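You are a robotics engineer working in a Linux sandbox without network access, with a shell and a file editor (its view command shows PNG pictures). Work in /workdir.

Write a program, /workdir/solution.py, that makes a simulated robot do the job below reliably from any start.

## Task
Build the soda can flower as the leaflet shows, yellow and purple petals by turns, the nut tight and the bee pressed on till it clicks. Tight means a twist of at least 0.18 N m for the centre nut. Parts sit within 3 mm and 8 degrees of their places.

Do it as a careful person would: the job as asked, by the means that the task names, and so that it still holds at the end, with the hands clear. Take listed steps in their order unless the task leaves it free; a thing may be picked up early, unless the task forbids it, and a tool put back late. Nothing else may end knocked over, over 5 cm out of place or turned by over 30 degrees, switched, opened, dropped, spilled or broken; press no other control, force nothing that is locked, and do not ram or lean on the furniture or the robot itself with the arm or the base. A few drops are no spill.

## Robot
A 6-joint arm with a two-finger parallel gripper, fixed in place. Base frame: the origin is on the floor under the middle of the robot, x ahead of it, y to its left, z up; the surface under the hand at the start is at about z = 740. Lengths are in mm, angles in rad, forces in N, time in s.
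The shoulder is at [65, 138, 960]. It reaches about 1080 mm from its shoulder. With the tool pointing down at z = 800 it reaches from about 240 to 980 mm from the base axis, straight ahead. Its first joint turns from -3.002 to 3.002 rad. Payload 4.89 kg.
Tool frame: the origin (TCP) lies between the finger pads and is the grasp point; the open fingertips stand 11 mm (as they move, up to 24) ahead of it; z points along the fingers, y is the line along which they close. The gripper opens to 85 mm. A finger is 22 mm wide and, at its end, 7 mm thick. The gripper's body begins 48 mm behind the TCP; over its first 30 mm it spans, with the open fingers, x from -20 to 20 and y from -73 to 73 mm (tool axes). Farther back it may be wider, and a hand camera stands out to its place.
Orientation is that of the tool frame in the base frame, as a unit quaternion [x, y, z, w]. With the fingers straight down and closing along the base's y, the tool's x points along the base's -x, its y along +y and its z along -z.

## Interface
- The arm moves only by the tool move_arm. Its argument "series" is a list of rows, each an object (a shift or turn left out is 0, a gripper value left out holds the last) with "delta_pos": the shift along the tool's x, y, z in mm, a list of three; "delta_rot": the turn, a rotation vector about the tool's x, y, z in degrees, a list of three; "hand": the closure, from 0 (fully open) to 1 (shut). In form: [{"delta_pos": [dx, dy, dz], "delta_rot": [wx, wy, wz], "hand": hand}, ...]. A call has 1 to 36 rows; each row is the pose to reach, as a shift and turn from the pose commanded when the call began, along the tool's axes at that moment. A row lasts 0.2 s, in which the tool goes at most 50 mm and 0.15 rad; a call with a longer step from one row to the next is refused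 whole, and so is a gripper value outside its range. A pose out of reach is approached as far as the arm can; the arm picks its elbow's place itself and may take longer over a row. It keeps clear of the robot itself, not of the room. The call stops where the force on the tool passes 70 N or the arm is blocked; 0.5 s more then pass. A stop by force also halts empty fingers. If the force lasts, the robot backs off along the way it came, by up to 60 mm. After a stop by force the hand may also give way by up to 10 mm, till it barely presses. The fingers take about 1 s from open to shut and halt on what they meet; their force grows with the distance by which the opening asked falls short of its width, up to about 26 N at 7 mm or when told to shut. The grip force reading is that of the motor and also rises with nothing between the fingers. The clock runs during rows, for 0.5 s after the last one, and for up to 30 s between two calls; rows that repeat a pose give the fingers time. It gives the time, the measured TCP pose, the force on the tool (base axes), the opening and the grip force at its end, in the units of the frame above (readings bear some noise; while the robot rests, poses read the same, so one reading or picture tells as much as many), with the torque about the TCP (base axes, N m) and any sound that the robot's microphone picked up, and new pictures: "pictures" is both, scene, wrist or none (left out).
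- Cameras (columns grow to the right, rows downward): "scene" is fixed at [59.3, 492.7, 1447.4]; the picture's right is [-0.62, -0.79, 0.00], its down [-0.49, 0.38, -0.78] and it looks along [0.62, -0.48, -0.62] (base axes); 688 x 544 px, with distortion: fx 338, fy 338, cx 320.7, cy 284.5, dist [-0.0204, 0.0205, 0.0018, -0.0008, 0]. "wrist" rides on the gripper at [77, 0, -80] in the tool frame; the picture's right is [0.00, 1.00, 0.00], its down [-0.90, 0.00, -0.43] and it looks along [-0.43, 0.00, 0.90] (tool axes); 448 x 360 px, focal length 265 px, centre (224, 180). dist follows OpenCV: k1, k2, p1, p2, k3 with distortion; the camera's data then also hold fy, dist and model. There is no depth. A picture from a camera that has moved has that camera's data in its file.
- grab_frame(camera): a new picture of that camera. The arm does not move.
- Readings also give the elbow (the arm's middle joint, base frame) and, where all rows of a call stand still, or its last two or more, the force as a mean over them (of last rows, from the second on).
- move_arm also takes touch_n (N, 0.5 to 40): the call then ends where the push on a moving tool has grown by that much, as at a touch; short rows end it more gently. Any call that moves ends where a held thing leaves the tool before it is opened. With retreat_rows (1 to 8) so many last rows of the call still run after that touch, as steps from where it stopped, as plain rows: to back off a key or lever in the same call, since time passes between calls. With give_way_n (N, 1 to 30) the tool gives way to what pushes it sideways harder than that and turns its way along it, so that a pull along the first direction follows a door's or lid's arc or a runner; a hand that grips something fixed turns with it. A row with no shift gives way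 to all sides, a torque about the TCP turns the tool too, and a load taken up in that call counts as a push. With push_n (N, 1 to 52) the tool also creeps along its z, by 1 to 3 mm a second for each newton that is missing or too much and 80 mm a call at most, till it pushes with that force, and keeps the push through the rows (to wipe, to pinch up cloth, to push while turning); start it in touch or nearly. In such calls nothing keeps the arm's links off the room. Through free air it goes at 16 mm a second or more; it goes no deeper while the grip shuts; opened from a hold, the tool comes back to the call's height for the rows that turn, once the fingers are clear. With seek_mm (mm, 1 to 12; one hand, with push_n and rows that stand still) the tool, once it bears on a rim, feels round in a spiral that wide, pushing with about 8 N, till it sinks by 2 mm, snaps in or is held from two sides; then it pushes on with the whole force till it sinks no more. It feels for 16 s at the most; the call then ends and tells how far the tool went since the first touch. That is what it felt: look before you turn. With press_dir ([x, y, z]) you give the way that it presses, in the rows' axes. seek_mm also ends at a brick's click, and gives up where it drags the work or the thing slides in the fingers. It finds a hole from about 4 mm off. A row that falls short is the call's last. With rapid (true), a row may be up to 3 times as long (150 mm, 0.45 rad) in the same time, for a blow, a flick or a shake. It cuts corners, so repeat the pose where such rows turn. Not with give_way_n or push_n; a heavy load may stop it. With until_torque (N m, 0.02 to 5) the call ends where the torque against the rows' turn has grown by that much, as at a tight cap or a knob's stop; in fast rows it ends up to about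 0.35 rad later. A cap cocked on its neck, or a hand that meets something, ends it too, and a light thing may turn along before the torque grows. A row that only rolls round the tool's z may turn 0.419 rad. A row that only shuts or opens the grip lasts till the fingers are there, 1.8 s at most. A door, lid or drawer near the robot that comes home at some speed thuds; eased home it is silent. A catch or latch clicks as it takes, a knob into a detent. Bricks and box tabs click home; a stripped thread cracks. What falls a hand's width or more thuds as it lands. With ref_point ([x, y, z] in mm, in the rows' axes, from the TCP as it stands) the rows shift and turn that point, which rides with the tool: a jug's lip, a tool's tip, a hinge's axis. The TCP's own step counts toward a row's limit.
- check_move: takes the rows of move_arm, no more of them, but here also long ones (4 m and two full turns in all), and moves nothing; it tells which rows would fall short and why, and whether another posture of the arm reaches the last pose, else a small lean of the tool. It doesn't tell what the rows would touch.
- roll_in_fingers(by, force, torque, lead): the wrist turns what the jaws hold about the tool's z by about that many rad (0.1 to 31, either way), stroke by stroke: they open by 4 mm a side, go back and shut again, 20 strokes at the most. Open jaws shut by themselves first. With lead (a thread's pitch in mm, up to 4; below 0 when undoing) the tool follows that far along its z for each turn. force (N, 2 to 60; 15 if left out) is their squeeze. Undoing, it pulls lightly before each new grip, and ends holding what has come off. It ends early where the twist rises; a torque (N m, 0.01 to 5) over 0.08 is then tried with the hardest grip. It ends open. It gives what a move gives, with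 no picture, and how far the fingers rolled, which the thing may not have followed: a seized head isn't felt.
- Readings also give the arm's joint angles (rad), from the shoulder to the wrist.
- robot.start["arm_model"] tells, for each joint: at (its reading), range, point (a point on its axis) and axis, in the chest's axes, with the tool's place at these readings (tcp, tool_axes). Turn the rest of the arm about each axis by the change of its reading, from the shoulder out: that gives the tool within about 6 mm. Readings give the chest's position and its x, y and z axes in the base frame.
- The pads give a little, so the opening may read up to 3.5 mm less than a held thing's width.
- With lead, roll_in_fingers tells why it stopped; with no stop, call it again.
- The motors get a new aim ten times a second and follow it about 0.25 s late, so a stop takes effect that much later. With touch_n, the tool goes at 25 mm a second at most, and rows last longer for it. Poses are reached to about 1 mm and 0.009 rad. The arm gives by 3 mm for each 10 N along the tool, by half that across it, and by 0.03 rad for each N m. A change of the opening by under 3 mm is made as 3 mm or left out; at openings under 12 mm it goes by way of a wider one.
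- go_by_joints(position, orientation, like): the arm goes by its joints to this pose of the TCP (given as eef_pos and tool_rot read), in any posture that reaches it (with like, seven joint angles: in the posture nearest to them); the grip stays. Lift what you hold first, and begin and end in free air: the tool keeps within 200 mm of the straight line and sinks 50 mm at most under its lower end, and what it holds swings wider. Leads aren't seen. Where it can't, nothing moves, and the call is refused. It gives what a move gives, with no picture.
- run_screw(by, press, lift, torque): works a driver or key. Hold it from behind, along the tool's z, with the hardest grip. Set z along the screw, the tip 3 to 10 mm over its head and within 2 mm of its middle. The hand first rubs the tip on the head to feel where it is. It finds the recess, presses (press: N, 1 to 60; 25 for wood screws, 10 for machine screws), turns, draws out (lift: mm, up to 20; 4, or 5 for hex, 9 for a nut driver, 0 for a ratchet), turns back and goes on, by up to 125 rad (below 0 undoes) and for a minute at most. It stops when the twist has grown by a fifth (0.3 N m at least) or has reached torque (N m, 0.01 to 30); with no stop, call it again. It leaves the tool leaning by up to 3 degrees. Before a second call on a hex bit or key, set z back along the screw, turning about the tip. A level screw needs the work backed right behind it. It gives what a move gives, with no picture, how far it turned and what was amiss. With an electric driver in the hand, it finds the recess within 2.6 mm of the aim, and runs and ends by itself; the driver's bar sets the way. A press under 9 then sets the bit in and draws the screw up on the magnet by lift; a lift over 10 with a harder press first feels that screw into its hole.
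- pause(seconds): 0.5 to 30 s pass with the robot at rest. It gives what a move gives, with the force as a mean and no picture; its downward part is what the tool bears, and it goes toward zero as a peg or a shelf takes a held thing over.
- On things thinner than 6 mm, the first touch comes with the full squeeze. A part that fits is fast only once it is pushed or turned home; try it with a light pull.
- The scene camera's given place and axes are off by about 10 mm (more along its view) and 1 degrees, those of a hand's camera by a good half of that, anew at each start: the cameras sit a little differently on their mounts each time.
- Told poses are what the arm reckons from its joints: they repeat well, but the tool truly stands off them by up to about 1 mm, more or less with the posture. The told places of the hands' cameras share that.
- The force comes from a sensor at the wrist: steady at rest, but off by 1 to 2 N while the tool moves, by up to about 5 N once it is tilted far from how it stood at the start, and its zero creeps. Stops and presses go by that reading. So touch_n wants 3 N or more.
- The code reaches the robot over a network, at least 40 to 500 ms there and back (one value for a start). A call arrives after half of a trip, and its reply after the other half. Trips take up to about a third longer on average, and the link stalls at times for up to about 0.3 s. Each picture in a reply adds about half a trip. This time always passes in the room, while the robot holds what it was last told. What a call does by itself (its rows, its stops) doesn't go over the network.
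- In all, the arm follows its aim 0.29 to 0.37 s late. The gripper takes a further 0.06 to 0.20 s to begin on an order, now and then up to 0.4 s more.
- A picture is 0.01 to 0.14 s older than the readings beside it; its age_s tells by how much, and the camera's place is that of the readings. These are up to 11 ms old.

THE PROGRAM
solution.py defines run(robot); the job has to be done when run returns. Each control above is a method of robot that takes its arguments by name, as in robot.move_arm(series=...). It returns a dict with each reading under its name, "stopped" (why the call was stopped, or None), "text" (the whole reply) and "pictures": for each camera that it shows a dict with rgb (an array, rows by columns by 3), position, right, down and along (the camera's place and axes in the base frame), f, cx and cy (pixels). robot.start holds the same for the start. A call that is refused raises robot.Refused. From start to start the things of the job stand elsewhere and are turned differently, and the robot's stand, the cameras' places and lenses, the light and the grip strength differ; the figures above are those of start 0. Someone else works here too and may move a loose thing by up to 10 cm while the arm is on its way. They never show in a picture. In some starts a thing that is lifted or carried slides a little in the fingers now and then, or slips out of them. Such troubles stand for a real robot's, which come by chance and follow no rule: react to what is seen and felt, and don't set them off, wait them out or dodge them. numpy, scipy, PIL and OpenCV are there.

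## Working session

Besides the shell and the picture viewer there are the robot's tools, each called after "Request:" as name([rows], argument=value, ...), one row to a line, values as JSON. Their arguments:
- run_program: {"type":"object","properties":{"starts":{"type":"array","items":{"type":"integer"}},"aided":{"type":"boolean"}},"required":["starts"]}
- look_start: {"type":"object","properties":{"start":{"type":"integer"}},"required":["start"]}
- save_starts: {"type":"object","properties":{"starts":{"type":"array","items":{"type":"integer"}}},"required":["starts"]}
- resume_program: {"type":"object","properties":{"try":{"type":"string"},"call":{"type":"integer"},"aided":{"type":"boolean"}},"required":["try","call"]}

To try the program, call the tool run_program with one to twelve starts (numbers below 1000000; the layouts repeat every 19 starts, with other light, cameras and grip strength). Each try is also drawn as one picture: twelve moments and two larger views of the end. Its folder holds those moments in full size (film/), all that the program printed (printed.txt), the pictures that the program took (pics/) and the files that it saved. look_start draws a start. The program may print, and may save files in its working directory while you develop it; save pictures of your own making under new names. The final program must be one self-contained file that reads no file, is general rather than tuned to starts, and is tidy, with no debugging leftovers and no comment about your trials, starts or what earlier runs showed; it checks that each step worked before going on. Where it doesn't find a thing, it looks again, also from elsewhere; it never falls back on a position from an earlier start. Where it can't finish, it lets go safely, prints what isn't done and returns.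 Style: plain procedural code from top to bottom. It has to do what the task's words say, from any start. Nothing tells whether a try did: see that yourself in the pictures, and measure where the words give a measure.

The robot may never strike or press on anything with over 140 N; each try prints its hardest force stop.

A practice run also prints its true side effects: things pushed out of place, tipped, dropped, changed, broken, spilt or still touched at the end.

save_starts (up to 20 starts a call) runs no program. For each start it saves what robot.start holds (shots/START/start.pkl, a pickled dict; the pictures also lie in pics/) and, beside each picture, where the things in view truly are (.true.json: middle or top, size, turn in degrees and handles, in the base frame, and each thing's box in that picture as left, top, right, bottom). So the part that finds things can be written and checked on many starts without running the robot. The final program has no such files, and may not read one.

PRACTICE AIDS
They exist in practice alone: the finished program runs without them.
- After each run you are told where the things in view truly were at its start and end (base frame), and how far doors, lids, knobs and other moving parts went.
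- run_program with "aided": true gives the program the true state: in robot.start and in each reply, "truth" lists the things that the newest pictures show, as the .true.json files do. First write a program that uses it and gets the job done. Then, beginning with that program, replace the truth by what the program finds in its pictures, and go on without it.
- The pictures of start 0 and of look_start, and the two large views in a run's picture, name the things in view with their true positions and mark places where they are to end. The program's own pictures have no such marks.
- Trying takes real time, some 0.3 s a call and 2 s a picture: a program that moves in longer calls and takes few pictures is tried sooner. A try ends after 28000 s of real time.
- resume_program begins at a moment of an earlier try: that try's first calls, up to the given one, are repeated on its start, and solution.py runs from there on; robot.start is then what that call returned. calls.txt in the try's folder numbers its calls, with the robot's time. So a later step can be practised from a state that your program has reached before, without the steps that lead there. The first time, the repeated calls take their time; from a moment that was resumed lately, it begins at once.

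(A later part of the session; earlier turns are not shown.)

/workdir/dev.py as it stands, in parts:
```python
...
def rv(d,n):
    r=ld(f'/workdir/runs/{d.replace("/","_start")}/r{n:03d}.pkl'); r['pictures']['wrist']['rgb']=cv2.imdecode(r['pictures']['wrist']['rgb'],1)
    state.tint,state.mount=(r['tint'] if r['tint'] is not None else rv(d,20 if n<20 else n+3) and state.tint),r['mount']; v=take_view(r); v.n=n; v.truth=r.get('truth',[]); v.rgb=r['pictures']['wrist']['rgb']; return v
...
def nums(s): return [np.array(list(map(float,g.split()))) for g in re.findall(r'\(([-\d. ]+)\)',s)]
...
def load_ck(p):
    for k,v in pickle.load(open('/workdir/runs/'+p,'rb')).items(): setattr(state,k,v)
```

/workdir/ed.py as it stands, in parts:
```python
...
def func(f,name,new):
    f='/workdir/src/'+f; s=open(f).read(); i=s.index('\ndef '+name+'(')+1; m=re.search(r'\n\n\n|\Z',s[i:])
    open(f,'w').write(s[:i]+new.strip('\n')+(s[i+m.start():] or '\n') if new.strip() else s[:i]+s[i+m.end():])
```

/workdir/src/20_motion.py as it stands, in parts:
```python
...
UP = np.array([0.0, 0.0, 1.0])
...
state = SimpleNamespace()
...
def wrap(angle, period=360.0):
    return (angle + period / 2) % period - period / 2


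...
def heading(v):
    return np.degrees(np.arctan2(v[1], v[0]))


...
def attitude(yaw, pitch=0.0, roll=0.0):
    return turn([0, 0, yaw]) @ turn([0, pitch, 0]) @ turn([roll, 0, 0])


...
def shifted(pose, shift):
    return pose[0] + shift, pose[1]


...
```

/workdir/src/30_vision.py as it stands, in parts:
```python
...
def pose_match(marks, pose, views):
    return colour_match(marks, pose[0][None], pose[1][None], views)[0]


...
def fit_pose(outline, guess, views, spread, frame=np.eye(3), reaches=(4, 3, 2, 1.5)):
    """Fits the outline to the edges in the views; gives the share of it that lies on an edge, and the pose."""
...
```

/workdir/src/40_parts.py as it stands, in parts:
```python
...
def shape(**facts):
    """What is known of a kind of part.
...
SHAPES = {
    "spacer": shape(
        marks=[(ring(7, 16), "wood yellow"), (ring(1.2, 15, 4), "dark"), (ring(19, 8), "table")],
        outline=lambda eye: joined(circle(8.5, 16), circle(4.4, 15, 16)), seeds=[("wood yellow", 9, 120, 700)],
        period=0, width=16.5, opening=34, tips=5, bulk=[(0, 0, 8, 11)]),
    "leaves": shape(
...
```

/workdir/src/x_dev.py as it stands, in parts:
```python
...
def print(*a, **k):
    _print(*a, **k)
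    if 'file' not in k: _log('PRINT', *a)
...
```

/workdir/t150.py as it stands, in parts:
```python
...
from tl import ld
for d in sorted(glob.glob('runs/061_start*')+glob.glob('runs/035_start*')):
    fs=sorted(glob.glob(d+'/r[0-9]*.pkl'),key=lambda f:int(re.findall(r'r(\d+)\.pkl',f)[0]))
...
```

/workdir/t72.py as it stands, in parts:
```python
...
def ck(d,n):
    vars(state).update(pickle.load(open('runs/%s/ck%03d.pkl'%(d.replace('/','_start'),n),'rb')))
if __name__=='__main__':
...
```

```bash
cd /workdir && cp solution.py solution_075.py && rm -rf src_bak_l && cp -r src src_bak_l; cat src/10_head.py src/20_motion.py; sed -n 1,180p src/60_plan.py
```

```text
"""Builds the soda can flower with one arm and its wrist camera.

Lengths are in mm, angles in degrees unless a name says otherwise. A pose is a
pair (position, rotation matrix) in the base frame.
"""
from types import SimpleNamespace

import cv2
import numpy as np
from scipy.ndimage import gaussian_filter
from scipy.optimize import least_squares
from scipy.spatial import cKDTree
from scipy.spatial.distance import cdist
from scipy.spatial.transform import Rotation

# ---------------------------------------------------------------- geometry

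UP = np.array([0.0, 0.0, 1.0])
TOOL_DOWN = np.diag([-1.0, 1.0, -1.0])
CAMERA_AT = np.array([77.0, 0.0, -80.0])
CAMERA_AXES = np.array([[0.0, 1.0, 0.0], [-0.9028, 0.0, -0.43], [-0.43, 0.0, 0.9028]]).T

state = SimpleNamespace()


class Stuck(Exception):
    """The job cannot go on."""


class Setback(Exception):
    """A step did not work, or a thing is not where it was; a new look round may help."""


def unit(v):
    return v / (np.linalg.norm(v, axis=-1, keepdims=True) + 1e-12)


def wrap(angle, period=360.0):
    return (angle + period / 2) % period - period / 2


def turn(vector):
    """Rotation matrix of a rotation vector in degrees."""
    return Rotation.from_rotvec(np.radians(vector)).as_matrix()


def heading(v):
    return np.degrees(np.arctan2(v[1], v[0]))


def spoke(angle):
    """Level unit vectors at these headings."""
    a = np.radians(angle)
    return np.stack([np.cos(a), np.sin(a), 0.0 * a], -1)


def angle_between(a, b):
    return np.degrees(np.arccos(np.clip(unit(a) @ unit(b), -1, 1)))


def level(point, z):
    return np.array([point[0], point[1], z], float)


def apart(a, b):
    return np.hypot(a[0] - b[0], a[1] - b[1])


def attitude(yaw, pitch=0.0, roll=0.0):
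    return turn([0, 0, yaw]) @ turn([0, pitch, 0]) @ turn([roll, 0, 0])


def compose(outer, inner):
    return outer[0] + outer[1] @ inner[0], outer[1] @ inner[1]


def inverse(pose):
    return -pose[1].T @ pose[0], pose[1].T


def shifted(pose, shift):
    return pose[0] + shift, pose[1]


def backed(pose, distance):
    """The tool pose drawn back along its fingers."""
    return shifted(pose, -distance * pose[1][:, 2])


def swing(a, b):
    """The angle between two orientations."""
    return np.degrees(np.arccos(np.clip((np.trace(a.T @ b) - 1) / 2, -1, 1)))


def downward(yaw=0.0, pitch=0.0):
    """Tool pointing down; its camera looks along the heading yaw, raised by pitch."""
    return attitude(yaw, -pitch) @ TOOL_DOWN


def fingertip(gap):
    """How far the fingertips stand ahead of the TCP at this opening."""
    return np.interp(gap, [0, 14, 26, 43, 60, 85], [24.0, 24.1, 23.7, 22.2, 19.0, 11.0])


# ---------------------------------------------------------------- arm

def arm_posture(p, R):
    """First and last joint angle, spare reach (none if the arm would meet itself), and points along the wrist and forearm."""
    centre = p - 242 * R[:, 2]
    out = centre - state.shoulder
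    first = heading(out) - np.degrees(np.arcsin(min(1.0, 133.5 / np.hypot(out[0], out[1]))))
    side = spoke(first + 90)
    inward = unit(np.cross(side, R[:, 2]))
    last = np.degrees(np.arctan2(np.cross(inward, R[:, 0]) @ R[:, 2], inward @ R[:, 0]))
    knuckle = centre + 100 * inward
    forearm_end = knuckle - 133.5 * side
    span = np.linalg.norm(forearm_end - state.shoulder)
    links = np.array([centre, knuckle, knuckle - 70 * side, forearm_end])
    folded = min(span, np.hypot(out[0], out[1])) < 190 or abs(R[:, 2] @ side) > 0.87
    return first, last, -np.inf if folded else 812 - span, links


def lean_and_yaw(p, R):
    """Splits an orientation into a lean from the vertical and a yaw that the last joint can follow."""
    axis = np.cross(-UP, R[:, 2])
    lean = unit(axis) * angle_between(-UP, R[:, 2])
    yaw = heading((turn(-lean) @ R @ TOOL_DOWN)[:, 0])
    first, last, _, _ = arm_posture(p, R)
    return lean, first - last + wrap(yaw - first + last)


def poses_between(start, end, step=45.0):
    (p0, R0), (p1, R1) = start, end
    lean0, yaw0 = lean_and_yaw(p0, R0)
    lean1, yaw1 = lean_and_yaw(p1, R1)
    sweep = np.linalg.norm(lean1 - lean0) + abs(yaw1 - yaw0)
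    count = int(max(1, np.ceil(np.linalg.norm(p1 - p0) / step), np.ceil(sweep / 7.8)))
    return [(p0 + s * (p1 - p0), turn(lean0 + s * (lean1 - lean0)) @ downward(yaw0 + s * (yaw1 - yaw0)))
            for s in np.arange(1, count + 1) / count]


def tool_pose():
    return np.array(state.reply["eef_pos"], float), Rotation.from_quat(state.reply["tool_rot"]).as_matrix()


def finger_gap():
    return state.reply["finger_gap"]


def take_reply(reply, aim=None):
    """Keeps the reply and follows the commanded pose, which the rows are counted from."""
    state.reply = reply
    state.clicks += any(line.startswith("heard") and ("snap" in line or "click" in line) for line in reply["text"].splitlines())
    p, R = tool_pose()
    if aim is None or reply["stopped"] or np.linalg.norm(p - aim[0]) > 2.5:
        state.aim = (p, R)
    else:
        drift = Rotation.from_matrix(R @ aim[1].T).as_rotvec(degrees=True)
        state.aim = (aim[0] + 0.3 * (p - aim[0]), turn(0.3 * drift) @ aim[1])
    return reply


def run_poses(poses, gap=None, look=False, **options):
    """Drives through the poses; tells whether the arm got to the end."""
    for begin in range(0, len(poses), 36):
        p0, R0 = state.aim
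        part = poses[begin:begin + 36]
        rows = [{"delta_pos": (R0.T @ (p - p0)).tolist(),
                 "delta_rot": Rotation.from_matrix(R0.T @ R).as_rotvec(degrees=True).tolist()} for p, R in part]
        if gap is not None:
            for row in rows:
                row["hand"] = float(np.clip(1 - gap / 85, 0, 1))
        pictures = "wrist" if look and begin + 36 >= len(poses) else "none"
        reply = take_reply(state.robot.move_arm(series=rows, pictures=pictures, **options), part[-1])
        if state.load and "left the tool" in (reply["stopped"] or ""):
            kind, state.load = state.load.kind, None
            state.fallen.add(kind)
            raise Setback("the " + kind + " slipped out of the fingers")
        if reply["stopped"] or np.linalg.norm(tool_pose()[0] - part[-1][0]) > 8:
            return False
    return True


def move(pose, step=45.0, **options):
    """Straight move of the TCP."""
    poses = poses_between(state.aim, pose, step)
    return run_poses(poses + poses[-1:], **options)


def feel(pose, step=4.5, force=4):
    """Slow straight move that ends at a touch; tells whether it met nothing."""
    return run_poses(poses_between(state.aim, pose, step), touch_n=force)


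def hover(pose, miss, look=False):
    """Comes to rest at the tool pose; miss gives the error that is left, and its ratio to what is allowed.

    The joints stick, so the tool comes down the same way again and again until it stands true.
    """
    side = spoke(heading(pose[0]) + 45)
    move(shifted(pose, 6 * UP), step=12)
    correction = -6 * UP
    for attempt in range(40):
        run_poses([shifted(state.aim, correction + shift) for shift in (6 * UP + 4.5 * side, 6 * UP, 3 * UP, 0, 0, 0)], look=look)
        error, ratio = miss()
        if ratio < 1 + attempt / 35:
            break
        correction = -error * max(0.25, 0.8 / (1 + attempt))
    return error


def sink(heights, force):
    """Goes straight down by way of these heights; tells whether it got there with less than this force."""
    rest = np.array(state.reply["wrist_force"])
    for z in heights:
        run_poses([(level(state.aim[0], z), state.aim[1])] * 2)
        if np.linalg.norm(state.reply["wrist_force"] - rest) > force:
            return False
    return True


def set_gap(gap, look=False):
    run_poses([state.aim], gap=gap, look=look)
    return finger_gap()


# ---------------------------------------------------------------- keeping clear

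ROOMY = 10.0


def spheres_of(kind, pose):
    bulk = np.array(SHAPES[kind].bulk, float)
    return np.column_stack([bulk[:, :3] @ pose[1].T + pose[0], bulk[:, 3]])


def footprint(spheres, margin):
    mask = np.zeros(GRID.shape[:2], np.uint8)
    for sphere in spheres:
        cv2.circle(mask, [int(index) for index in cell_of(sphere)[::-1]], round((sphere[3] + margin) / CELL), 1, -1)
    return mask > 0


def scenery(without=None, built=None):
    """Spheres round the stand, what is built on it and the loose parts."""
    things = [("stand", (state.stand, np.eye(3)))]
    things += [(kind, shifted(pose, state.stand)) for kind, pose in (state.built.values() if built is None else built)]
    things += [(part.kind, part.pose) for part in state.loose if part is not without]
    return np.vstack([spheres_of(kind, pose) for kind, pose in things])


def map_obstacles():
    """Fills racks, leaning leaflets, the wall and all unknown things with points."""
    table = state.table
    solid = table.top & ~table.bare
    rack = morph(solid & table.wood & ~table.big, cv2.MORPH_OPEN, 6)
    for part in state.loose:
        rack &= part.kind in PETALS or ~footprint(spheres_of(part.kind, part.pose), 8 if part.kind in TUMBLED else 14)
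    other = solid & ~footprint(scenery(), 14) & ~morph(rack, cv2.MORPH_DILATE, 18)
    near_clutter = morph(table.big & table.wood, cv2.MORPH_DILATE, 150) & ~morph(table.big, cv2.MORPH_DILATE, 18)
    slim = morph(other & near_clutter & morph(table.top, cv2.MORPH_ERODE, 48), cv2.MORPH_OPEN, 6)
    other = morph(other, cv2.MORPH_OPEN, 12) | morph(slim, cv2.MORPH_DILATE, 18)
    paper = morph(other & table.big & (cv2.blur(table.white.astype(np.float32), (9, 9)) > 0.25), cv2.MORPH_DILATE, 6)
    other |= paper
    height = np.where(other, 910.0, np.where(rack, 758.0, 0.0))
    depth = np.zeros(paper.shape[1])
    for row in range(len(paper)):
        depth = (depth + CELL) * other[row]
        height[row] = np.where(paper[row], np.minimum(TABLE_Z + 1.8 * depth, 1020), height[row])
    wall = np.nonzero(table.bare.any(1))[0].max() + 2
    height[wall:wall + 1] = 1400
    tops = np.column_stack([GRID[height > 0][:, :2], height[height > 0]])
    rim = height - cv2.erode(height, np.ones((3, 3), np.uint8)) > 15
    sides = [GRID[rim & (height > z)] + (z - TABLE_Z) * UP for z in range(750, 1400, 10)]
    state.obstacles = cKDTree(np.vstack([tops, *sides, [(0, 0, 0)]]))


def hand_spheres(gap):
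    """Spheres round the hand in the tool frame; the first twelve are the fingertips."""
    half, tip = gap / 2, fingertip(gap)
    spheres = [(x, s * (half + 3.5), tip - z, 3.5) for s in (-1, 1) for x in (-7.5, 0, 7.5) for z in (3.5, 11)]
    for s in (-1, 1):
        spheres += [(x, s * (half + 7), tip - 22, 7) for x in (-5, 5)]
        spheres += [(0, s * (half + 12), tip - 38, 13), (0, s * max(half + 16, 38), -38, 18),
                    (0, s * (40 + 0.15 * gap), -62, 22), (0, s * 18, -68, 22), (-38, s * 9, -104, 20)]
    return np.array(spheres + [(0, 0, z, 42) for z in (-112, -145, -180, -212)] + [(82, 0, -92, 27), (52, 0, -104, 20)])


def clearance(pose, gap, spheres, load=None):
    """Room in mm round hand, wrist and load at a tool pose; below zero where it collides or is out of reach."""
    p, R = pose
    _, last, spare, links = arm_posture(p, R)
    if spare < 0 or abs(last) > 172:
        return -1000.0
    body = hand_spheres(gap) if load is None else np.vstack([hand_spheres(gap), load])
    centres = np.vstack([p + body[:, :3] @ R.T, links])
    room = np.minimum(state.obstacles.query(centres, distance_upper_bound=120)[0], centres[:, 2] - TABLE_Z)
    room = np.minimum(room, (cdist(centres, spheres[:, :3]) - spheres[:, 3]).min(1)) - np.r_[body[:, 3], [60] * len(links)]
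    room[:12] = np.where(room[:12] < 2, 4 * room[:12] + 4, room[:12] + 10)
    return room.min()


def within_reach(pose, z, pull=0.0):
    """The pose lifted to the height z and drawn towards the robot until the arm reaches it."""
    inward = -unit(level(pose[0] - state.shoulder, 0))
    p = level(pose[0], max(z, pose[0][2])) + pull * inward
    for _ in range(25):
        if -np.inf < arm_posture(p, pose[1])[2] < 12:
            p = p + 12 * inward
    return p, pose[1]


def way_out(pose, back, z, pull):
    """Via poses that draw a low hand back along its fingers and then lift it to the height z."""
    drawn = backed(pose, back * (pose[0][2] < 900))
    return [drawn, within_reach(drawn, z, pull)]


def pace(leg):
    """The length of a row on this leg: short where the hand is low and near the stand."""
    near = any(p[2] < 960 and apart(p, state.stand) < 280 for p, _ in poses_between(*leg))
    return 24.0 if near else 45.0


def travel(goal, gap=None, look=False):
    """Goes to a tool pose by the first way that has room; tells whether the arm got there."""
    start, spheres = state.aim, scenery()
    load = spheres_of(state.load.kind, state.load.held) if state.load else None
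    gaps = np.linspace(finger_gap() if gap is None else gap, finger_gap(), 3)

    def room_at(pose):
        changing = np.ptp(gaps) > 2 and np.linalg.norm(pose[0] - start[0]) < 250
        return min(clearance(pose, width, spheres, load) for width in gaps[:3 if changing else 1])

    wanted = min(18, room_at(start) - 1, room_at(goal) - 1)
    ways = [[]] + [way_out(start, backs[0], z, pull) + way_out(goal, backs[1], z, pull)[::-1]
                   for backs in ((0, 0), (130, 0), (0, 130), (130, 130))
                   for pull in (0, 60, 160) for z in (max(start[0][2], goal[0][2], 880), 1010, 1070)]
    best_room, best_legs = -np.inf, None
    for way in ways:
        corners = [start]
        for via in way:
            if min(np.linalg.norm(via[0] - other[0]) for other in (corners[-1], goal)) > 3:
                corners.append(via)
        legs = list(zip(corners, corners[1:] + [goal]))
        room = min(room_at(pose) for leg in legs for pose in poses_between(*leg, step=18))
        if room > best_room:
            best_room, best_legs = room, legs
        if room >= wanted:
            break
    poses = [pose for leg in best_legs for pose in poses_between(*leg, pace(leg)) + [leg[1]]]
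    return best_room > min(wanted, 0) - 3 and run_poses(poses, gap=gap, look=look)


def roomiest(options, room_of):
    """Of (penalty, choice) pairs the choice with the least penalty, counting lack of room as one too."""
    best_cost, best = np.inf, None
    for penalty, choice in sorted(options, key=lambda option: option[0]):
        if penalty >= best_cost:
            break
        room = room_of(choice)
        if room > 0 and penalty + 3 * max(0.0, ROOMY - room) < best_cost:
            best_cost, best = penalty + 3 * max(0.0, ROOMY - room), choice
    return best, best_cost


def in_shade(target, towards_eye, spheres):
    """Whether one of the spheres hides the target from this direction."""
    offsets = spheres[:, :3] - target
    along = offsets @ towards_eye
    return ((along > 35) & (np.linalg.norm(offsets - along[:, None] * towards_eye, axis=1) < spheres[:, 3] + 16)).any()


def viewpoint(target, towards_eye, distance, gap=85):
    """A free tool pose whose camera looks at the target from about this direction, past the flower if it is on the table."""
    options, spheres = [], scenery()
    for yaw in range(-180, 180, 20):
        for pitch in (-30, -18, -6, 6, 18, 28):
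            R = downward(yaw, pitch)
            back = -R @ CAMERA_AXES[:, 2]
            penalty = (angle_between(back, towards_eye) + 0.04 * swing(R, state.aim[1])
                       + 70 * (target[2] < 790 and in_shade(target, back, spheres)))
            options += [(penalty + 0.15 * extra, (target + (distance + extra) * back - R @ CAMERA_AT, R)) for extra in (0, 50, 110)]
    return roomiest(options, lambda pose: clearance(pose, gap, spheres) - 10)[0]


# ---------------------------------------------------------------- the flower's plan

STACK = [("spacer", 52), ("leaves", 68), ("spacer", 80), ("leaves", 96), ("spacer", 108), ("calyx", 124), ("hub", 140)]
SEATS = {"dome": 153.5, "nut": 167.5, "bee": 184.0}


def slot_pose(index, hub):
    return compose(hub, (SLOT_RADIUS * spoke(36 * index) + HUB_THICK * UP, attitude(36 * index)))


def whole_flower():
    """All parts up to the petals at their places, relative to the stand."""
    stack = [(kind, (z * UP, attitude(state.axis))) for kind, z in STACK]
    return stack + [(PETALS[index % 2], slot_pose(index, stack[-1][1])) for index in range(10)]


def hub_pose():
    return shifted(state.built["hub"][1], state.stand)
```

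```bash
cd /workdir && grep -n -i -E "leaf|leaves|calyx" src/40_parts.py; sed -n 205,262p src/40_parts.py; sed -n 237,300p src/60_plan.py; sed -n 357,404p src/70_actions.py; sed -n 478,513p src/70_actions.py
```

```text
16:LEAF_BLADE = ([14, 22, 30, 38, 46, 54, 60, 65], [6.5, 9.9, 12.6, 14.0, 13.6, 10.7, 7.4, 3.3],
62:    """The edges that bound the tab as the eye sees it, as far as the knob leaves them in sight."""
230:    "leaves": shape(
234:        outline=lambda eye: collar_outline(LEAF_BLADE, 2, 12), seeds=[("green white", 8, 1500, 4200)],
236:    "calyx": shape(
337:SHAPES["overturned leaves"] = overturned(
338:    "leaves", 13.5, 68, -13, [64, 55, 46], outline=lambda eye: collar_outline(LEAF_BLADE, 2, 0), seeds=[("green", 11, 120, 600)],
339:    marks=[(SHAPES["leaves"].marks[0][0], "white grey"), (ring(6.5, 0), "green dark"), SHAPES["leaves"].marks[2]])
def petal_marks(colour):
    return [(KNOB_MARKS, "brown black"),
            (blade((14, 20, 27, 34, 41, 48, 54), (-0.7, -0.25, 0.25, 0.7)), colour + " white"),
            (blade((16, 24, 32, 40, 48, 56, 63), (-1, 1), 3.5), ANY_BUT[colour].replace("white", ""))]


def shape(**facts):
    """What is known of a kind of part.

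    marks: groups of points with the colours that they show. outline: its edges, for an eye.
    sure: the least score that counts as a match.
    seeds: colours, height and area of the patch that gives it away; middle: that patch's middle.
    rests: pitch, roll and height of the middle as it may lie; play: how far it may be off that.
    period: the turn after which it looks the same. bulk: spheres (x, y, z, radius) that cover it.
    width, opening, tips: how it is gripped. downs: penalty, pitch and roll for setting it down.
    """
    usual = dict(sure=0.55, middle=0 * UP, rests=[(0, 0, 0)], play=0.0, downs=[(0, 0, 0)], hull=np.zeros((1, 3)))
    return SimpleNamespace(**{**usual, **facts})


SHAPES = {
    "spacer": shape(
        marks=[(ring(7, 16), "wood yellow"), (ring(1.2, 15, 4), "dark"), (ring(19, 8), "table")],
        outline=lambda eye: joined(circle(8.5, 16), circle(4.4, 15, 16)), seeds=[("wood yellow", 9, 120, 700)],
        period=0, width=16.5, opening=34, tips=5, bulk=[(0, 0, 8, 11)]),
    "leaves": shape(
        marks=[(np.array([(s * x, y, 7) for s in (-1, 1) for x in (30, 40, 50) for y in (-6, 0, 6)]), "green white"),
               (ring(1.2, 11, 4), "dark"),
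               (np.array([(x, s * y, 7) for s in (-1, 1) for x, y in ((-45, 21), (-18, 16), (0, 19), (18, 16), (45, 21))]), "table")],
        outline=lambda eye: collar_outline(LEAF_BLADE, 2, 12), seeds=[("green white", 8, 1500, 4200)],
        period=180, width=17.9, opening=34, tips=4, bulk=[(x, 0, 6, 14) for x in range(-56, 57, 16)]),
    "calyx": shape(
        marks=[(arms((17, 23, 29), 9, 5), "green white"), (ring(1.2, 15, 4), "dark"),
               (np.vstack([ring(30, 9, 5, 36), ring(48, 9, 10)]), "table")],
        outline=lambda eye: collar_outline(SEPAL_BLADE, 5, 16), seeds=[("green white", 9, 1500, 4800)],
        period=72, width=17.7, opening=30, tips=9, bulk=[(*point, 13) for point in arms((10, 28), 6, 5)]),
    "hub": shape(
        marks=[(np.vstack([ring(28, 14), ring(46, 14, 10, 18)]), "wood yellow white"),
               (arms((42, 44, 46), 13.5, 10), "dark"), (ring(66, 7, 16), ANY_BUT["wood"])],
        outline=hub_outline, seeds=[("wood white", 12, 7500, 13000)],
        period=36, width=26, opening=42, tips=16, bulk=[(*point, 7) for point in arms((24, 37, 48), 7, 20)] + [(0, 0, 13, 14)]),
    "dome": shape(
        marks=[(arms((9, 17), 14, 8), "white grey"), (ring(1.2, 13.6, 4), "dark"), (ring(35, 8, 16), "table")],
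        outline=lambda eye: joined(circle(4.4, 13.6), circle(21.5, 16)), seeds=[("white grey", 12, 1100, 3200)],
        period=0, width=52, opening=68, tips=3, bulk=[(*point, 13) for point in ring(15, 8, 6)]),
    "nut": shape(
        marks=[(ring(10, 14), "brown"), (ring(1.2, 13.5, 4), "dark"), (ring(23, 8, 16), "table")],
        outline=lambda eye: joined(circle(13.7, 14, 36), circle(4.2, 14, 16)), seeds=[("brown black", 9, 450, 1300)],
        period=0, width=27.5, opening=44, tips=6.5, bulk=[(0, 0, 7, 15)]),
    "bee": shape(
        marks=[(wing_points(0.55, 8), "white grey"), (ring(1.8, 21, 5) + [11.6, 0, 0], "dark"),
               (ring(1.8, 21, 5) + [-9.5, 0, 0], "yellow wood"), (ring(34, 20, 16), "table")],
        outline=bee_outline, seeds=[("white yellow", 26, 120, 1300)],
        period=360, width=47.6, opening=66, tips=12, bulk=[(0, y, 22, 12) for y in (-13, 0, 13)] + [(0, 0, 8, 10)]),
    "stand": shape(
        marks=[(ring(62, 54, 24), "clay brown"), (arms((25, 45), 52, 8), "grey")],
        outline=stand_outline, seeds=[("clay", 50, 11000, 20000)], period=0,
        bulk=[(*point, 14) for z, rim in ((14, 44), (40, 52)) for point in arms((25, rim), z, 20)]
    return grips


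def failures_near(pose, distance):
    return sum(np.linalg.norm(pose[0] - tried[0]) < distance and swing(pose[1], tried[1]) < 25 for tried in state.failed)


def grip_room(part, grip, spheres):
    tool = compose(part.pose, grip)
    return min(clearance(backed(tool, distance), SHAPES[part.kind].opening, spheres) for distance in (0, 15, 35, 60))


def place_room(kind, tool, spheres):
    gap = SHAPES[kind].opening if kind in (*PETALS, *TUMBLED) else SHAPES[kind].width
    return min(clearance(pose, gap, spheres) for pose in (shifted(tool, UP), shifted(tool, 30 * UP), backed(tool, 20), backed(tool, 40)))


def choose_grip(part, places=None, built=None):
    """The best grip that has room on the table and, if places are given, at one of them; and its cost."""
    spheres = scenery(part, built)

    def room_of(grip):
        room = grip_room(part, grip, spheres) if failures_near(compose(part.pose, grip), 10) < 2 else -1.0
        if room > 0 and places and not any(place_room(part.kind, compose(pose, grip), spheres) > 0 for _, pose in places):
            return -1.0
        return room

    def awkwardness(grip):
        tool = compose(part.pose, grip)
        return abs(arm_posture(*tool)[1]) / 60 + 15 * failures_near(tool, 15)

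    if part.kind in TUMBLED:
        grips = blade_grips(part) if part.kind == "petal on edge" else turning_grips(part)
    else:
        grips = grips_for(part, bool(places))
    return roomiest([(penalty + awkwardness(grip), grip) for penalty, grip in grips], room_of)


def elbow_room(without=None):
    """For each place on the table, a penalty for being cramped, near the flower or awkward to reach; and the bare room round it."""
    bare = state.table.bare & ~footprint(scenery(without), 0)
    room = cv2.distanceTransform(np.pad(bare, 1).astype(np.uint8), cv2.DIST_L2, 5)[1:-1, 1:-1] * CELL
    return (np.maximum(0, 105 - room) + np.maximum(0, 290 - np.linalg.norm(GRID - state.stand, axis=2))
            + np.maximum(0, abs(np.hypot(GRID[..., 0], GRID[..., 1]) - 620) - 170)) / 2, room


def free_spots():
    """Bare places on the table, each with a penalty."""
    penalty, room = elbow_room()
    cost = np.where(room > 45, np.linalg.norm(GRID - state.aim[0], axis=2) / 25 + penalty, np.inf)[::7, ::7].ravel()
    return [(cost[index], GRID[::7, ::7].reshape(-1, 3)[index]) for index in np.argsort(cost)[:50] if cost[index] < np.inf]


def resting_place(part):
    """The best pose in which to set the held part on the table, such that it is easy to take again."""
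    shape, spots, spheres, options = SHAPES[part.kind], free_spots(), scenery() + [0, 0, 0, 10], []
    tips = np.array([(x, s * (shape.opening / 2 + 7), fingertip(shape.width)) for x in (-11, 11) for s in (-1, 1)])
    hull = np.vstack([shape.hull, (tips - part.held[0]) @ part.held[1]])
    for penalty, pitch, roll in shape.downs:
        for yaw in range(0, 360, 20):
            R = attitude(yaw, pitch, roll)
            facing = heading(R[:, 0] if abs(R[2, 2]) > 0.7 else -R[:, 2])
            foot = level(-R @ (shape.hull.mean(0)), 1 - (hull @ R[2]).min())
            if (R @ part.held[1].T)[2, 2] < -0.1:
def grip_pose(part, places):
    grip, _ = choose_grip(part, places)
    if grip is None:
        raise Setback("the " + part.kind + " cannot be gripped where it lies")
    return grip


def pick_up(part, places=None):
    """Looks closely at the part, grips it and lifts it."""
    shape, views = SHAPES[part.kind], []
    grip = grip_pose(part, places)
    if shape.play or part.kind in TUMBLED:
        side = part.pose[1][:, 1] * np.sign((state.aim[0] - part.pose[0]) @ part.pose[1][:, 1])
        side = spoke(heading(part.pose[1][:, 2]) + 35) if part.kind in TUMBLED else side
        views += look_from(middle_of(part.kind, part.pose), UP + 0.8 * side, 170)
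    tool = compose(part.pose, grip)
    wide = 60 if shape.play and clearance(backed(tool, 60), 60, scenery(part)) > 0 else shape.opening
    views.append(go(backed(tool, 60), wide, look=True))
    recheck(part, views)
    grip = grip_pose(part, places)
    go(backed(compose(part.pose, grip), 60), shape.opening)
    state.failed.append(compose(part.pose, grip))
    if not move(backed(compose(part.pose, grip), 22), step=20, look=True):
        raise Setback("the hand met something over the " + part.kind)
    recheck(part, views + [take_view(state.reply)])
    take_hold(part, grip)


def take_hold(part, grip):
    """Comes down on the part from just above, grips it and lifts it."""
    shape, tool = SHAPES[part.kind], compose(part.pose, grip)
    if not feel(tool) and np.linalg.norm(tool_pose()[0] - tool[0]) > 2:
        raise Setback("the fingers met something at the " + part.kind)
    gap = set_gap(48 if "dome" in part.kind else 0)
    if gap < 0.5 or abs(gap - shape.width) > 2.5:
        set_gap(shape.opening)
        raise Setback("the fingers missed the " + part.kind)
    state.failed.pop()
    p, R = compose(inverse(tool_pose()), part.pose)
    part.held = part.gripped = p - [0, p[1] - inverse(grip)[0][1], 0], R
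    part.clearness = 0.3
    state.loose = [other for other in state.loose if other is not part]
    state.load = part
    out = part.pose[1][:, 2] if part.kind in PETALS else UP
    if not (move(shifted(state.aim, 16 * out), step=5) and move(within_reach(state.aim, state.aim[0][2] + 30), step=15)):
        raise Setback("the " + part.kind + " did not come along")


        lift_away(petal)


def push_out(part):
    """Slides a part that cannot be gripped where it lies into the open, with shut fingers."""
    push = choose_push(part)
    if push is None:
        raise Setback("the " + part.kind + " cannot be reached where it lies")
    tool, stroke = push
    state.failed.append(tool)
    go(backed(tool, 70), 0)
    if feel(tool):
        feel(shifted(tool, stroke), force=7)
        move(shifted(state.aim, -6 * unit(stroke)), step=6)
    move(backed(state.aim, 30), step=10)
    state.loose = [other for other in state.loose if other is not part]
    middle = level(part.pose[0] + stroke - 12 * unit(stroke), TABLE_Z + 10)
    find_again(middle, heading(middle - state.stand), 110)


def shift_part(part):
    """Brings a part to a better place on the table, or turns it the right way up."""
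    state.shifts += 1
    if state.shifts > 90:
        raise Stuck("the " + part.kind + " does not come to lie well")
    if part.kind == "petal on its side" and not choose_grip(part)[0]:
        part.kind, part.stray = "petal on edge", True
    if not choose_grip(part)[0]:
        push_out(part)
    elif part.stray:
        lift_away(part)
    else:
        pick_up(part)
        put_down()
```

```bash
cd /workdir && sed -n 14,20p src/40_parts.py; grep -n -A14 "^def collar_outline" src/40_parts.py; grep -n -A12 "^def stand_outline" src/40_parts.py; grep -n -A40 "^def fit_pose" src/30_vision.py; grep -n -B1 -A22 "STEP leaves68" runs/069_start88/log.txt | head -5; awk '/STEP leaves68/{f=1} /STEP spacer80/{f=0} f' runs/069_start88/log.txt | tail -22; cat src/x_res6.py; cat s.sh
```

```text
PETAL_BLADE = ([7, 14, 22, 30, 38, 46, 54, 60, 65, 68], [5.1, 7.7, 11.6, 14.5, 16.05, 15.7, 13.2, 9.5, 5.3, 2.2],
               [3.1, 5.85, 8.45, 11.05, 13.2, 14.9, 15.85, 16.3, 16.5, 16.5])
LEAF_BLADE = ([14, 22, 30, 38, 46, 54, 60, 65], [6.5, 9.9, 12.6, 14.0, 13.6, 10.7, 7.4, 3.3],
              [4.4, 6.7, 8.8, 10.8, 12.8, 13.3, 13.6, 13.4])
SEPAL_BLADE = [13, 18, 23, 28, 33], [5.3, 6.6, 7.2, 6.9, 5.1], [3.8, 4.7, 5.7, 6.5, 6.8]


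85:def collar_outline(form, count, height):
86-    """The top of a collar and the edges of the blades round it."""
87-    points, tangents = blade_edges(np.arange(form[0][0], form[0][-1], 4.0), form)
88-    blades = [(points @ attitude(yaw).T, tangents @ attitude(yaw).T) for yaw in np.arange(count) * 360 / count]
89-    return joined(*blades, circle(9, height), circle(4.4, height - 1, 16))
90-
91-
92-def blade_outline(eye):
93-    return blade_edges(np.linspace(14, 64, 18))
94-
95-
96-def petal_outline(eye):
97-    return joined(blade_edges(np.linspace(10, 64, 19)), knob_outline(eye))
98-
99-
181:def stand_outline(eye):
182-    return joined(circle(66.0, 54.0, 48), circle(57.0, 53.0, 32))
183-
184-
185-def stem_outline(eye):
186-    top = STEM_TOP - TABLE_Z
187-    return joined(flanks(4.0, top - np.arange(2, 11, 2), eye), arc(4.0, top - 0.8, heading(-eye) + np.linspace(-80, 80, 13)))
188-
189-
190-KNOB_MARKS = np.vstack([ring(3.5, z, 4) for z in (4, 9, 14)])
191-ANY_BUT = {name: " ".join(other for other in PALETTE if other != name) for name in PALETTE}
192-
193-HUB_FROM_AFAR = [(np.vstack([ring(33, 14), ring(50, 14, 10, 18)]), "wood"), (ring(62, 14, 20), ANY_BUT["wood"])]
204:def fit_pose(outline, guess, views, spread, frame=np.eye(3), reaches=(4, 3, 2, 1.5)):
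205-    """Fits the outline to the edges in the views; gives the share of it that lies on an edge, and the pose."""
206-    prior = np.kron(np.eye(2), frame) * spread
207-    x, pose, share = np.zeros(6), guess, 0.0
208-    for reach in reaches:
209-        rows, errors, weights = [], [], []
210-        for view in views:
211-            points, tangents = visible_outline(outline, pose, view)
212-            if len(points):
213-                pixels, normals, weight = edges_near(view, points, tangents, reach)
214-                here = project(view, points)
215-                pull = np.stack([((project(view, points + 0.01 * e) - here) * normals).sum(1) * 100 for e in np.eye(3)], 1)
216-                rows.append(np.hstack([pull, np.radians(np.cross(points - pose[0], pull))]) @ prior)
217-                errors.append(((pixels - here) * normals).sum(1))
218-                weights.append(weight)
219-        if sum(map(len, rows)) < 12:
220-            return 0.0, guess
221-        rows, weights = np.vstack(rows), np.concatenate(weights)
222-        targets = np.concatenate(errors) + rows @ x
223-        for scale in (reach / 2, reach / 3, reach / 4, reach / 4):
224-            trust = weights / (1 + ((targets - rows @ x) / scale) ** 2)
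225-            x = np.linalg.solve(rows.T * trust @ rows + np.eye(6), rows.T @ (trust * targets))
226-        step = prior @ x
227-        pose = guess[0] + step[:3], turn(step[3:]) @ guess[1]
228-        share = np.mean((abs(targets - rows @ x) < 0.9) & (weights > 0.15))
229-    return share, pose
230-
231-
232-def edge_share(outline, pose, views):
233-    """How much of the outline lies on edges in the views, at this very pose."""
234-    return fit_pose(outline, pose, views, [0.3] * 6, reaches=(1.5,))[0]
235-
236-
79-  seated spacer52 True
80:STEP leaves68 leaves #46
81- pick leaves (776.5 -324.9 740.0)(88.5 0.0 0.0)
82-    #47 133s move  (775.9 -324.3 827.4) (-91 0 0) F (0.2 0.1 0.6) g 33.9 PIC 
83-   fit9 share 0.90 (776.7 -324.7 740.0)(88.6 0.0 0.0) moved (0.2 0.2 0.0) (0.0 0.0 0.1)
    #50 139s move T (776.1 -325.2 768.1) (-92 -0 -0) F (0.2 0.3 0.6) g 33.9  
    #51 141s move  (776.1 -324.3 767.7) (-92 -0 -0) F (0.1 0.2 0.4) g 17.9  
    #52 143s move  (776.6 -325.2 783.6) (-92 -0 -0) F (0.3 -0.1 -0.4) g 17.9  
    #53 144s move  (776.5 -325.2 814.1) (-92 -0 -0) F (0.0 0.1 -0.4) g 17.9  
 thread
    #54 149s move  (871.5 -19.6 983.7) (7 0 -0) F (-0.3 -0.3 0.2) g 17.9  
    #55 150s move  (871.4 -19.6 983.8) (7 0 -0) F (-0.2 -0.4 0.1) g 17.9 PIC 
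  held before (-0.4 0.0 27.7)(-179.8 -0.1 -0.1)
  held after  (-0.2 0.2 27.8)(-179.9 0.0 -0.0) 0.77 0.77
   fit13 share 0.49 (809.5 -28.5 740.0)(0.0 -0.0 0.0) moved (-0.9 -0.5 -0.0) (0.0 -0.0 0.0)
  track True (809.5 -28.5 740.0) 
   fit14 share 0.48 (810.4 -28.2 740.0)(-0.0 0.0 -0.0) moved (0.9 0.3 -0.0) (-0.0 0.0 -0.0)
  stem (0.0 0.0 194.0)
    #56 152s move  (809.6 -28.3 975.7) (7 0 -0) F (0.1 0.0 0.4) g 17.9  
    #57 154s move  (809.5 -28.3 970.6) (8 0 0) F (-0.2 0.3 0.4) g 17.9  
    #58 156s move  (809.3 -28.6 964.7) (8 0 0) F (-0.1 0.3 0.6) g 17.9  
    #59 158s move T (810.4 -28.8 955.7) (8 -0 0) F (3.1 0.5 1.3) g 17.9  
    #60 162s move T (810.1 -28.7 900.8) (7 -0 -0) F (1.8 -0.2 -0.5) g 17.9  stopped in row 15: the force on the tool changed by as much as was asked; the commanded pose now lies on the r
 let_go
    #61 163s move  (809.4 -28.9 901.4) (7 -0 -0) F (-0.2 0.1 0.3) g 30.0  
    #62 166s move  (809.3 -28.7 969.7) (7 -0 -0) F (-0.3 0.3 -0.4) g 30.0 PIC 
  seated leaves68 True

_build, _do = build, do_step
def do_step(name, kind):
    _L.steps -= 1
    if _L.steps < 0: raise Stuck('enough')
    _do(name, kind)
def build():
    q = open('/workdir/queue.txt').read().split('\n'); open('/workdir/queue.txt', 'w').write('\n'.join(q[1:]))
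    ck, _L.steps, quick = eval(q[0])
    vars(state).update(_pk.load(open('/workdir/runs/' + ck, 'rb')))
    take_reply(state.robot.pause(seconds=0.5))
    if quick: clear_flower()
    if _L.steps: _build()
#!/bin/bash
# s.sh RUN/START from to : log lines between calls
awk -v a=$2 -v b=$3 '/^    #/{n=substr($1,2)+0} n>=a&&n<=b' /workdir/runs/${1/\//_start}/log.txt | grep -v "fit[0-9]" | sed 's/truth.*//' | cut -c1-${4:-125}; echo
```

```bash
cd /workdir && python3 - <<'E'
from ed import sub, func
func('70_actions.py','is_seated','''def seated_pose(name, views):
    """The pose of a part of the stack, if one of the views shows it at its place on the stem."""
    kind, pose = state.built[name]
    shape, (p, R) = SHAPES[kind], shifted(pose, state.stand)
    guesses = [(p, attitude(yaw) @ R) for yaw in range(-88, 89, 8) if abs(yaw) <= shape.period / 2 and kind != "bee" or abs(yaw) < 25 * bool(shape.period)]
    for view in views:
        fits = [fit_pose(shape.outline, guess, [view], [0.5, 0.5, 1.5, 0.5, 0.5, 4]) for guess in guesses]
        share, pose = max(fits, key=lambda fit: fit[0])
        if share > 0.35 and abs(pose[0][2] - p[2]) < 3.5 and pose_match(shape.marks[:1], pose, [view]) > 0.25:
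            return pose
    return None
''')
E
cp src/70_actions.py /tmp/try.py; cp src_bak_l/70_actions.py src/70_actions.py; grep -n "is_seated" src/*.py; sed -n '/^def press_bee/,$p' src/70_actions.py | tail -8; cat ed.py
cat > t151.py <<'E'
from dev import *
import os
for d in sorted(glob.glob('runs/061_start*')+glob.glob('runs/035_start*')+glob.glob('runs/069_start*')):
    L=open(d+'/log.txt').read().split('\n'); key=d[5:].replace('_start','/'); name=None; n=0; want=False; stand=None
    for l in L:
        if l.startswith('STEP'): name=l.split()[1]; ck=int(l.split('#')[1])
        if l.startswith('  track True') and name and name.startswith('leaves'): stand=nums(l)[0]
        if l.startswith(' let_go') and name.startswith('leaves'): want=True
        if want and l.startswith('    #') and 'PIC' in l:
            want=False; n=int(l.split()[0][1:]); load_ck(d[5:]+'/ck%03d.pkl'%ck); v=rv(key,n)
            p=stand+int(name[6:])*UP; sh=SHAPES['leaves']
            fits=[fit_pose(sh.outline,(p,attitude(state.axis+y)),[v],[.5,.5,1.5,.5,.5,4]) for y in range(-88,89,8)]
            sc=[(round(s,2),round(float(wrap(heading(q[1][:,0])-state.axis,180)),1),round(q[0][2]-p[2],1),round(pose_match(sh.marks[:1],q,[v]),2)) for s,q in fits]
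            sc.sort(reverse=True); second=next(s for s in sc if abs(s[1]-sc[0][1])>4)
            T=[t for t in v.truth if 'leaves' in t['name'] and abs(t['centre'][2]-p[2]-7)<4]
            print(key,name,[float(x) for x in sc[0]],'2nd',[float(x) for x in second[:2]],'truth',T and round(float(wrap(T[0]['yaw']-state.axis,180)),1))
E
python3 t151.py
```

```text
src/70_actions.py:266:def is_seated(name, views):
src/70_actions.py:563:    if not (is_seated(name, [take_view(state.reply)]) or any(is_seated(name, [view]) for view in find_flower())):
src/70_actions.py:667:    if not (tight and (is_seated("nut", [take_view(state.reply)]) or is_seated("nut", find_flower()))):
src/x_dev.py:68:_wrap('is_seated', _q(1), lambda out, name, v: (_q(-1)(), _log('  seated', name, out)))
            move(shifted(state.aim, -2 * UP), step=2)
    if state.clicks == clicks:
        move(shifted(state.aim, 40 * UP), step=5)
        raise Setback("the bee did not click")
    state.built["bee"] = "bee", (SEATS["bee"] * UP, R)
    let_go(SHAPES["bee"].opening, 45)


import re
def sub(f,a,b,cnt=1):
    f='/workdir/src/'+f; s=open(f).read(); assert a in s,(f,a); open(f,'w').write(s.replace(a,b) if cnt==0 else s.replace(a,b,cnt))
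def func(f,name,new):
    f='/workdir/src/'+f; s=open(f).read(); i=s.index('\ndef '+name+'(')+1; m=re.search(r'\n\n\n|\Z',s[i:])
    open(f,'w').write(s[:i]+new.strip('\n')+(s[i+m.start():] or '\n') if new.strip() else s[:i]+s[i+m.end():])Traceback (most recent call last):
  File "/workdir/t151.py", line 8, in <module>
    if l.startswith(' let_go') and name.startswith('leaves'): want=True
                                   ^^^^^^^^^^^^^^^
AttributeError: 'NoneType' object has no attribute 'startswith'
```

```bash
cd /workdir && sed -i "s/name=None; n=0/name=''; n=0/" t151.py && python3 t151.py
```

```text
035/39 leaves68 [0.8, -6.3, 0.8, 0.73] 2nd [0.5, -12.9] truth -6.0
035/39 leaves96 [0.75, 4.0, 1.1, 0.89] 2nd [0.52, 20.6] truth 4.0
035/41 leaves68 [0.86, -2.1, 1.3, 0.68] 2nd [0.5, 12.4] truth -2.4
035/41 leaves96 [0.8, 9.1, 0.8, 0.95] 2nd [0.55, 2.2] truth 9.6
035/43 leaves68 [0.82, -5.3, 0.6, 0.78] 2nd [0.55, 8.7] truth -5.2
035/43 leaves96 [0.78, -7.8, 1.7, 0.89] 2nd [0.49, 16.9] truth -8.2
035/45 leaves68 [0.81, 3.2, 1.4, 0.78] 2nd [0.55, 20.8] truth 3.2
035/45 leaves96 [0.76, -0.6, 0.7, 0.62] 2nd [0.45, -40.5] truth -0.8
035/47 leaves68 [0.85, 6.4, 0.7, 0.73] 2nd [0.53, -9.5] truth 6.8
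035/47 leaves96 [0.83, 0.7, 0.5, 0.78] 2nd [0.51, 47.8] truth 0.8
035/48 leaves68 [0.85, -2.7, 0.9, 0.68] 2nd [0.47, 13.1] truth -2.9
035/49 leaves68 [0.88, 0.4, 0.5, 0.62] 2nd [0.55, 21.9] truth 0.5
035/49 leaves96 [0.82, 0.2, 0.2, 0.68] 2nd [0.54, 23.1] truth 0.5
035/53 leaves68 [0.82, 4.2, 1.0, 0.73] 2nd [0.52, 15.4] truth 4.2
035/53 leaves96 [0.84, -0.0, 1.1, 0.73] 2nd [0.56, 8.8] truth 0.2
035/54 leaves68 [0.85, 6.2, 0.4, 0.78] 2nd [0.56, 54.9] truth 6.1
035/54 leaves96 [0.81, 3.2, -1.2, 0.89] 2nd [0.53, 26.8] truth 3.1
035/55 leaves68 [0.82, 5.5, 1.3, 0.73] 2nd [0.5, -13.5] truth 5.3
035/55 leaves96 [0.85, 0.0, 0.7, 0.73] 2nd [0.55, -23.7] truth 0.3
035/56 leaves68 [0.81, 0.6, 0.7, 0.78] 2nd [0.51, -14.2] truth 0.6
035/56 leaves96 [0.78, 4.7, 1.0, 0.95] 2nd [0.44, 21.3] truth 4.6
061/0 leaves68 [0.8, -0.1, 0.1, 0.78] 2nd [0.51, -7.5] truth 0.2
061/0 leaves96 [0.81, -0.1, -0.0, 0.95] 2nd [0.5, -7.8] truth 0.2
061/12 leaves68 [0.84, 0.1, 1.0, 0.73] 2nd [0.5, -6.6] truth 0.5
061/12 leaves96 [0.85, 0.1, 0.6, 0.84] 2nd [0.57, 48.4] truth 0.5
061/13 leaves68 [0.81, -0.8, 0.7, 0.78] 2nd [0.53, 14.1] truth -1.0
061/13 leaves96 [0.74, -2.5, 1.5, 0.95] 2nd [0.43, 14.3] truth -3.0
061/24 leaves68 [0.86, -3.4, 1.5, 0.78] 2nd [0.55, 9.8] truth -3.1
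061/29 leaves68 [0.81, 0.1, 0.5, 0.78] 2nd [0.51, 14.4] truth 0.1
061/29 leaves96 [0.86, -0.0, 2.0, 0.73] 2nd [0.55, 9.3] truth 0.1
061/44 leaves68 [0.78, -12.2, 1.8, 0.89] 2nd [0.54, 11.3] truth -12.4
061/44 leaves96 [0.81, -6.1, 1.4, 0.78] 2nd [0.51, 17.6] truth -5.4
061/53 leaves68 [0.83, 7.4, 1.1, 0.68] 2nd [0.51, -10.0] truth 7.2
061/53 leaves96 [0.82, -0.3, 0.6, 0.84] 2nd [0.52, 6.1] truth -0.8
061/8 leaves68 [0.81, 16.3, 0.7, 0.84] 2nd [0.51, 11.1] truth 16.7
061/8 leaves96 [0.7, -5.5, 1.5, 0.89] 2nd [0.46, 7.9] truth -6.3
069/88 leaves68 [0.82, 3.0, 1.4, 0.73] 2nd [0.55, 15.7] truth []
069/88 leaves96 [0.84, 0.3, 0.3, 0.68] 2nd [0.55, -16.4] truth []
069/89 leaves68 [0.86, -1.1, 0.7, 0.73] 2nd [0.57, 46.5] truth []
069/89 leaves96 [0.84, -0.7, 0.7, 0.78] 2nd [0.51, 13.8] truth []
069/90 leaves68 [0.84, -2.4, 0.9, 0.84] 2nd [0.5, 16.1] truth []
069/90 leaves96 [0.83, -0.2, 0.3, 0.84] 2nd [0.48, -9.5] truth []
069/91 leaves68 [0.84, 5.6, 0.5, 0.78] 2nd [0.57, 20.8] truth []
069/91 leaves96 [0.77, -0.4, 1.0, 0.62] 2nd [0.53, 46.1] truth []
069/92 leaves68 [0.84, 0.0, 0.4, 0.68] 2nd [0.54, 23.0] truth []
069/92 leaves96 [0.81, 4.1, -0.2, 1.0] 2nd [0.57, -7.5] truth []
069/93 leaves68 [0.86, -0.9, 1.6, 0.73] 2nd [0.48, 42.9] truth []
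069/93 leaves96 [0.85, 0.4, 0.0, 0.73] 2nd [0.57, -24.0] truth []
069/94 leaves68 [0.83, 2.4, 1.3, 0.73] 2nd [0.51, 15.5] truth []
069/94 leaves96 [0.81, 0.3, 0.6, 0.68] 2nd [0.51, -22.6] truth []
069/95 leaves68 [0.81, 0.5, 1.2, 0.73] 2nd [0.5, 14.5] truth []
069/95 leaves96 [0.86, 0.0, 1.2, 0.84] 2nd [0.54, 22.7] truth []
069/96 leaves68 [0.79, -0.3, 1.1, 0.73] 2nd [0.51, 22.9] truth []
069/96 leaves96 [0.79, -11.3, 0.5, 0.89] 2nd [0.48, -1.7] truth []
069/97 leaves68 [0.9, -1.5, 1.0, 0.78] 2nd [0.57, 46.0] truth []
069/97 leaves96 [0.89, 0.3, 0.2, 0.84] 2nd [0.56, 24.6] truth []
069/98 leaves68 [0.86, -1.6, 1.3, 0.78] 2nd [0.55, 14.4] truth []
069/98 leaves96 [0.78, -0.0, 1.4, 0.89] 2nd [0.48, 15.1] truth []
069/99 leaves68 [0.85, -0.8, 0.5, 0.62] 2nd [0.57, 9.6] truth []
069/99 leaves96 [0.8, 3.3, 0.8, 0.95] 2nd [0.46, -5.2] truth []
```

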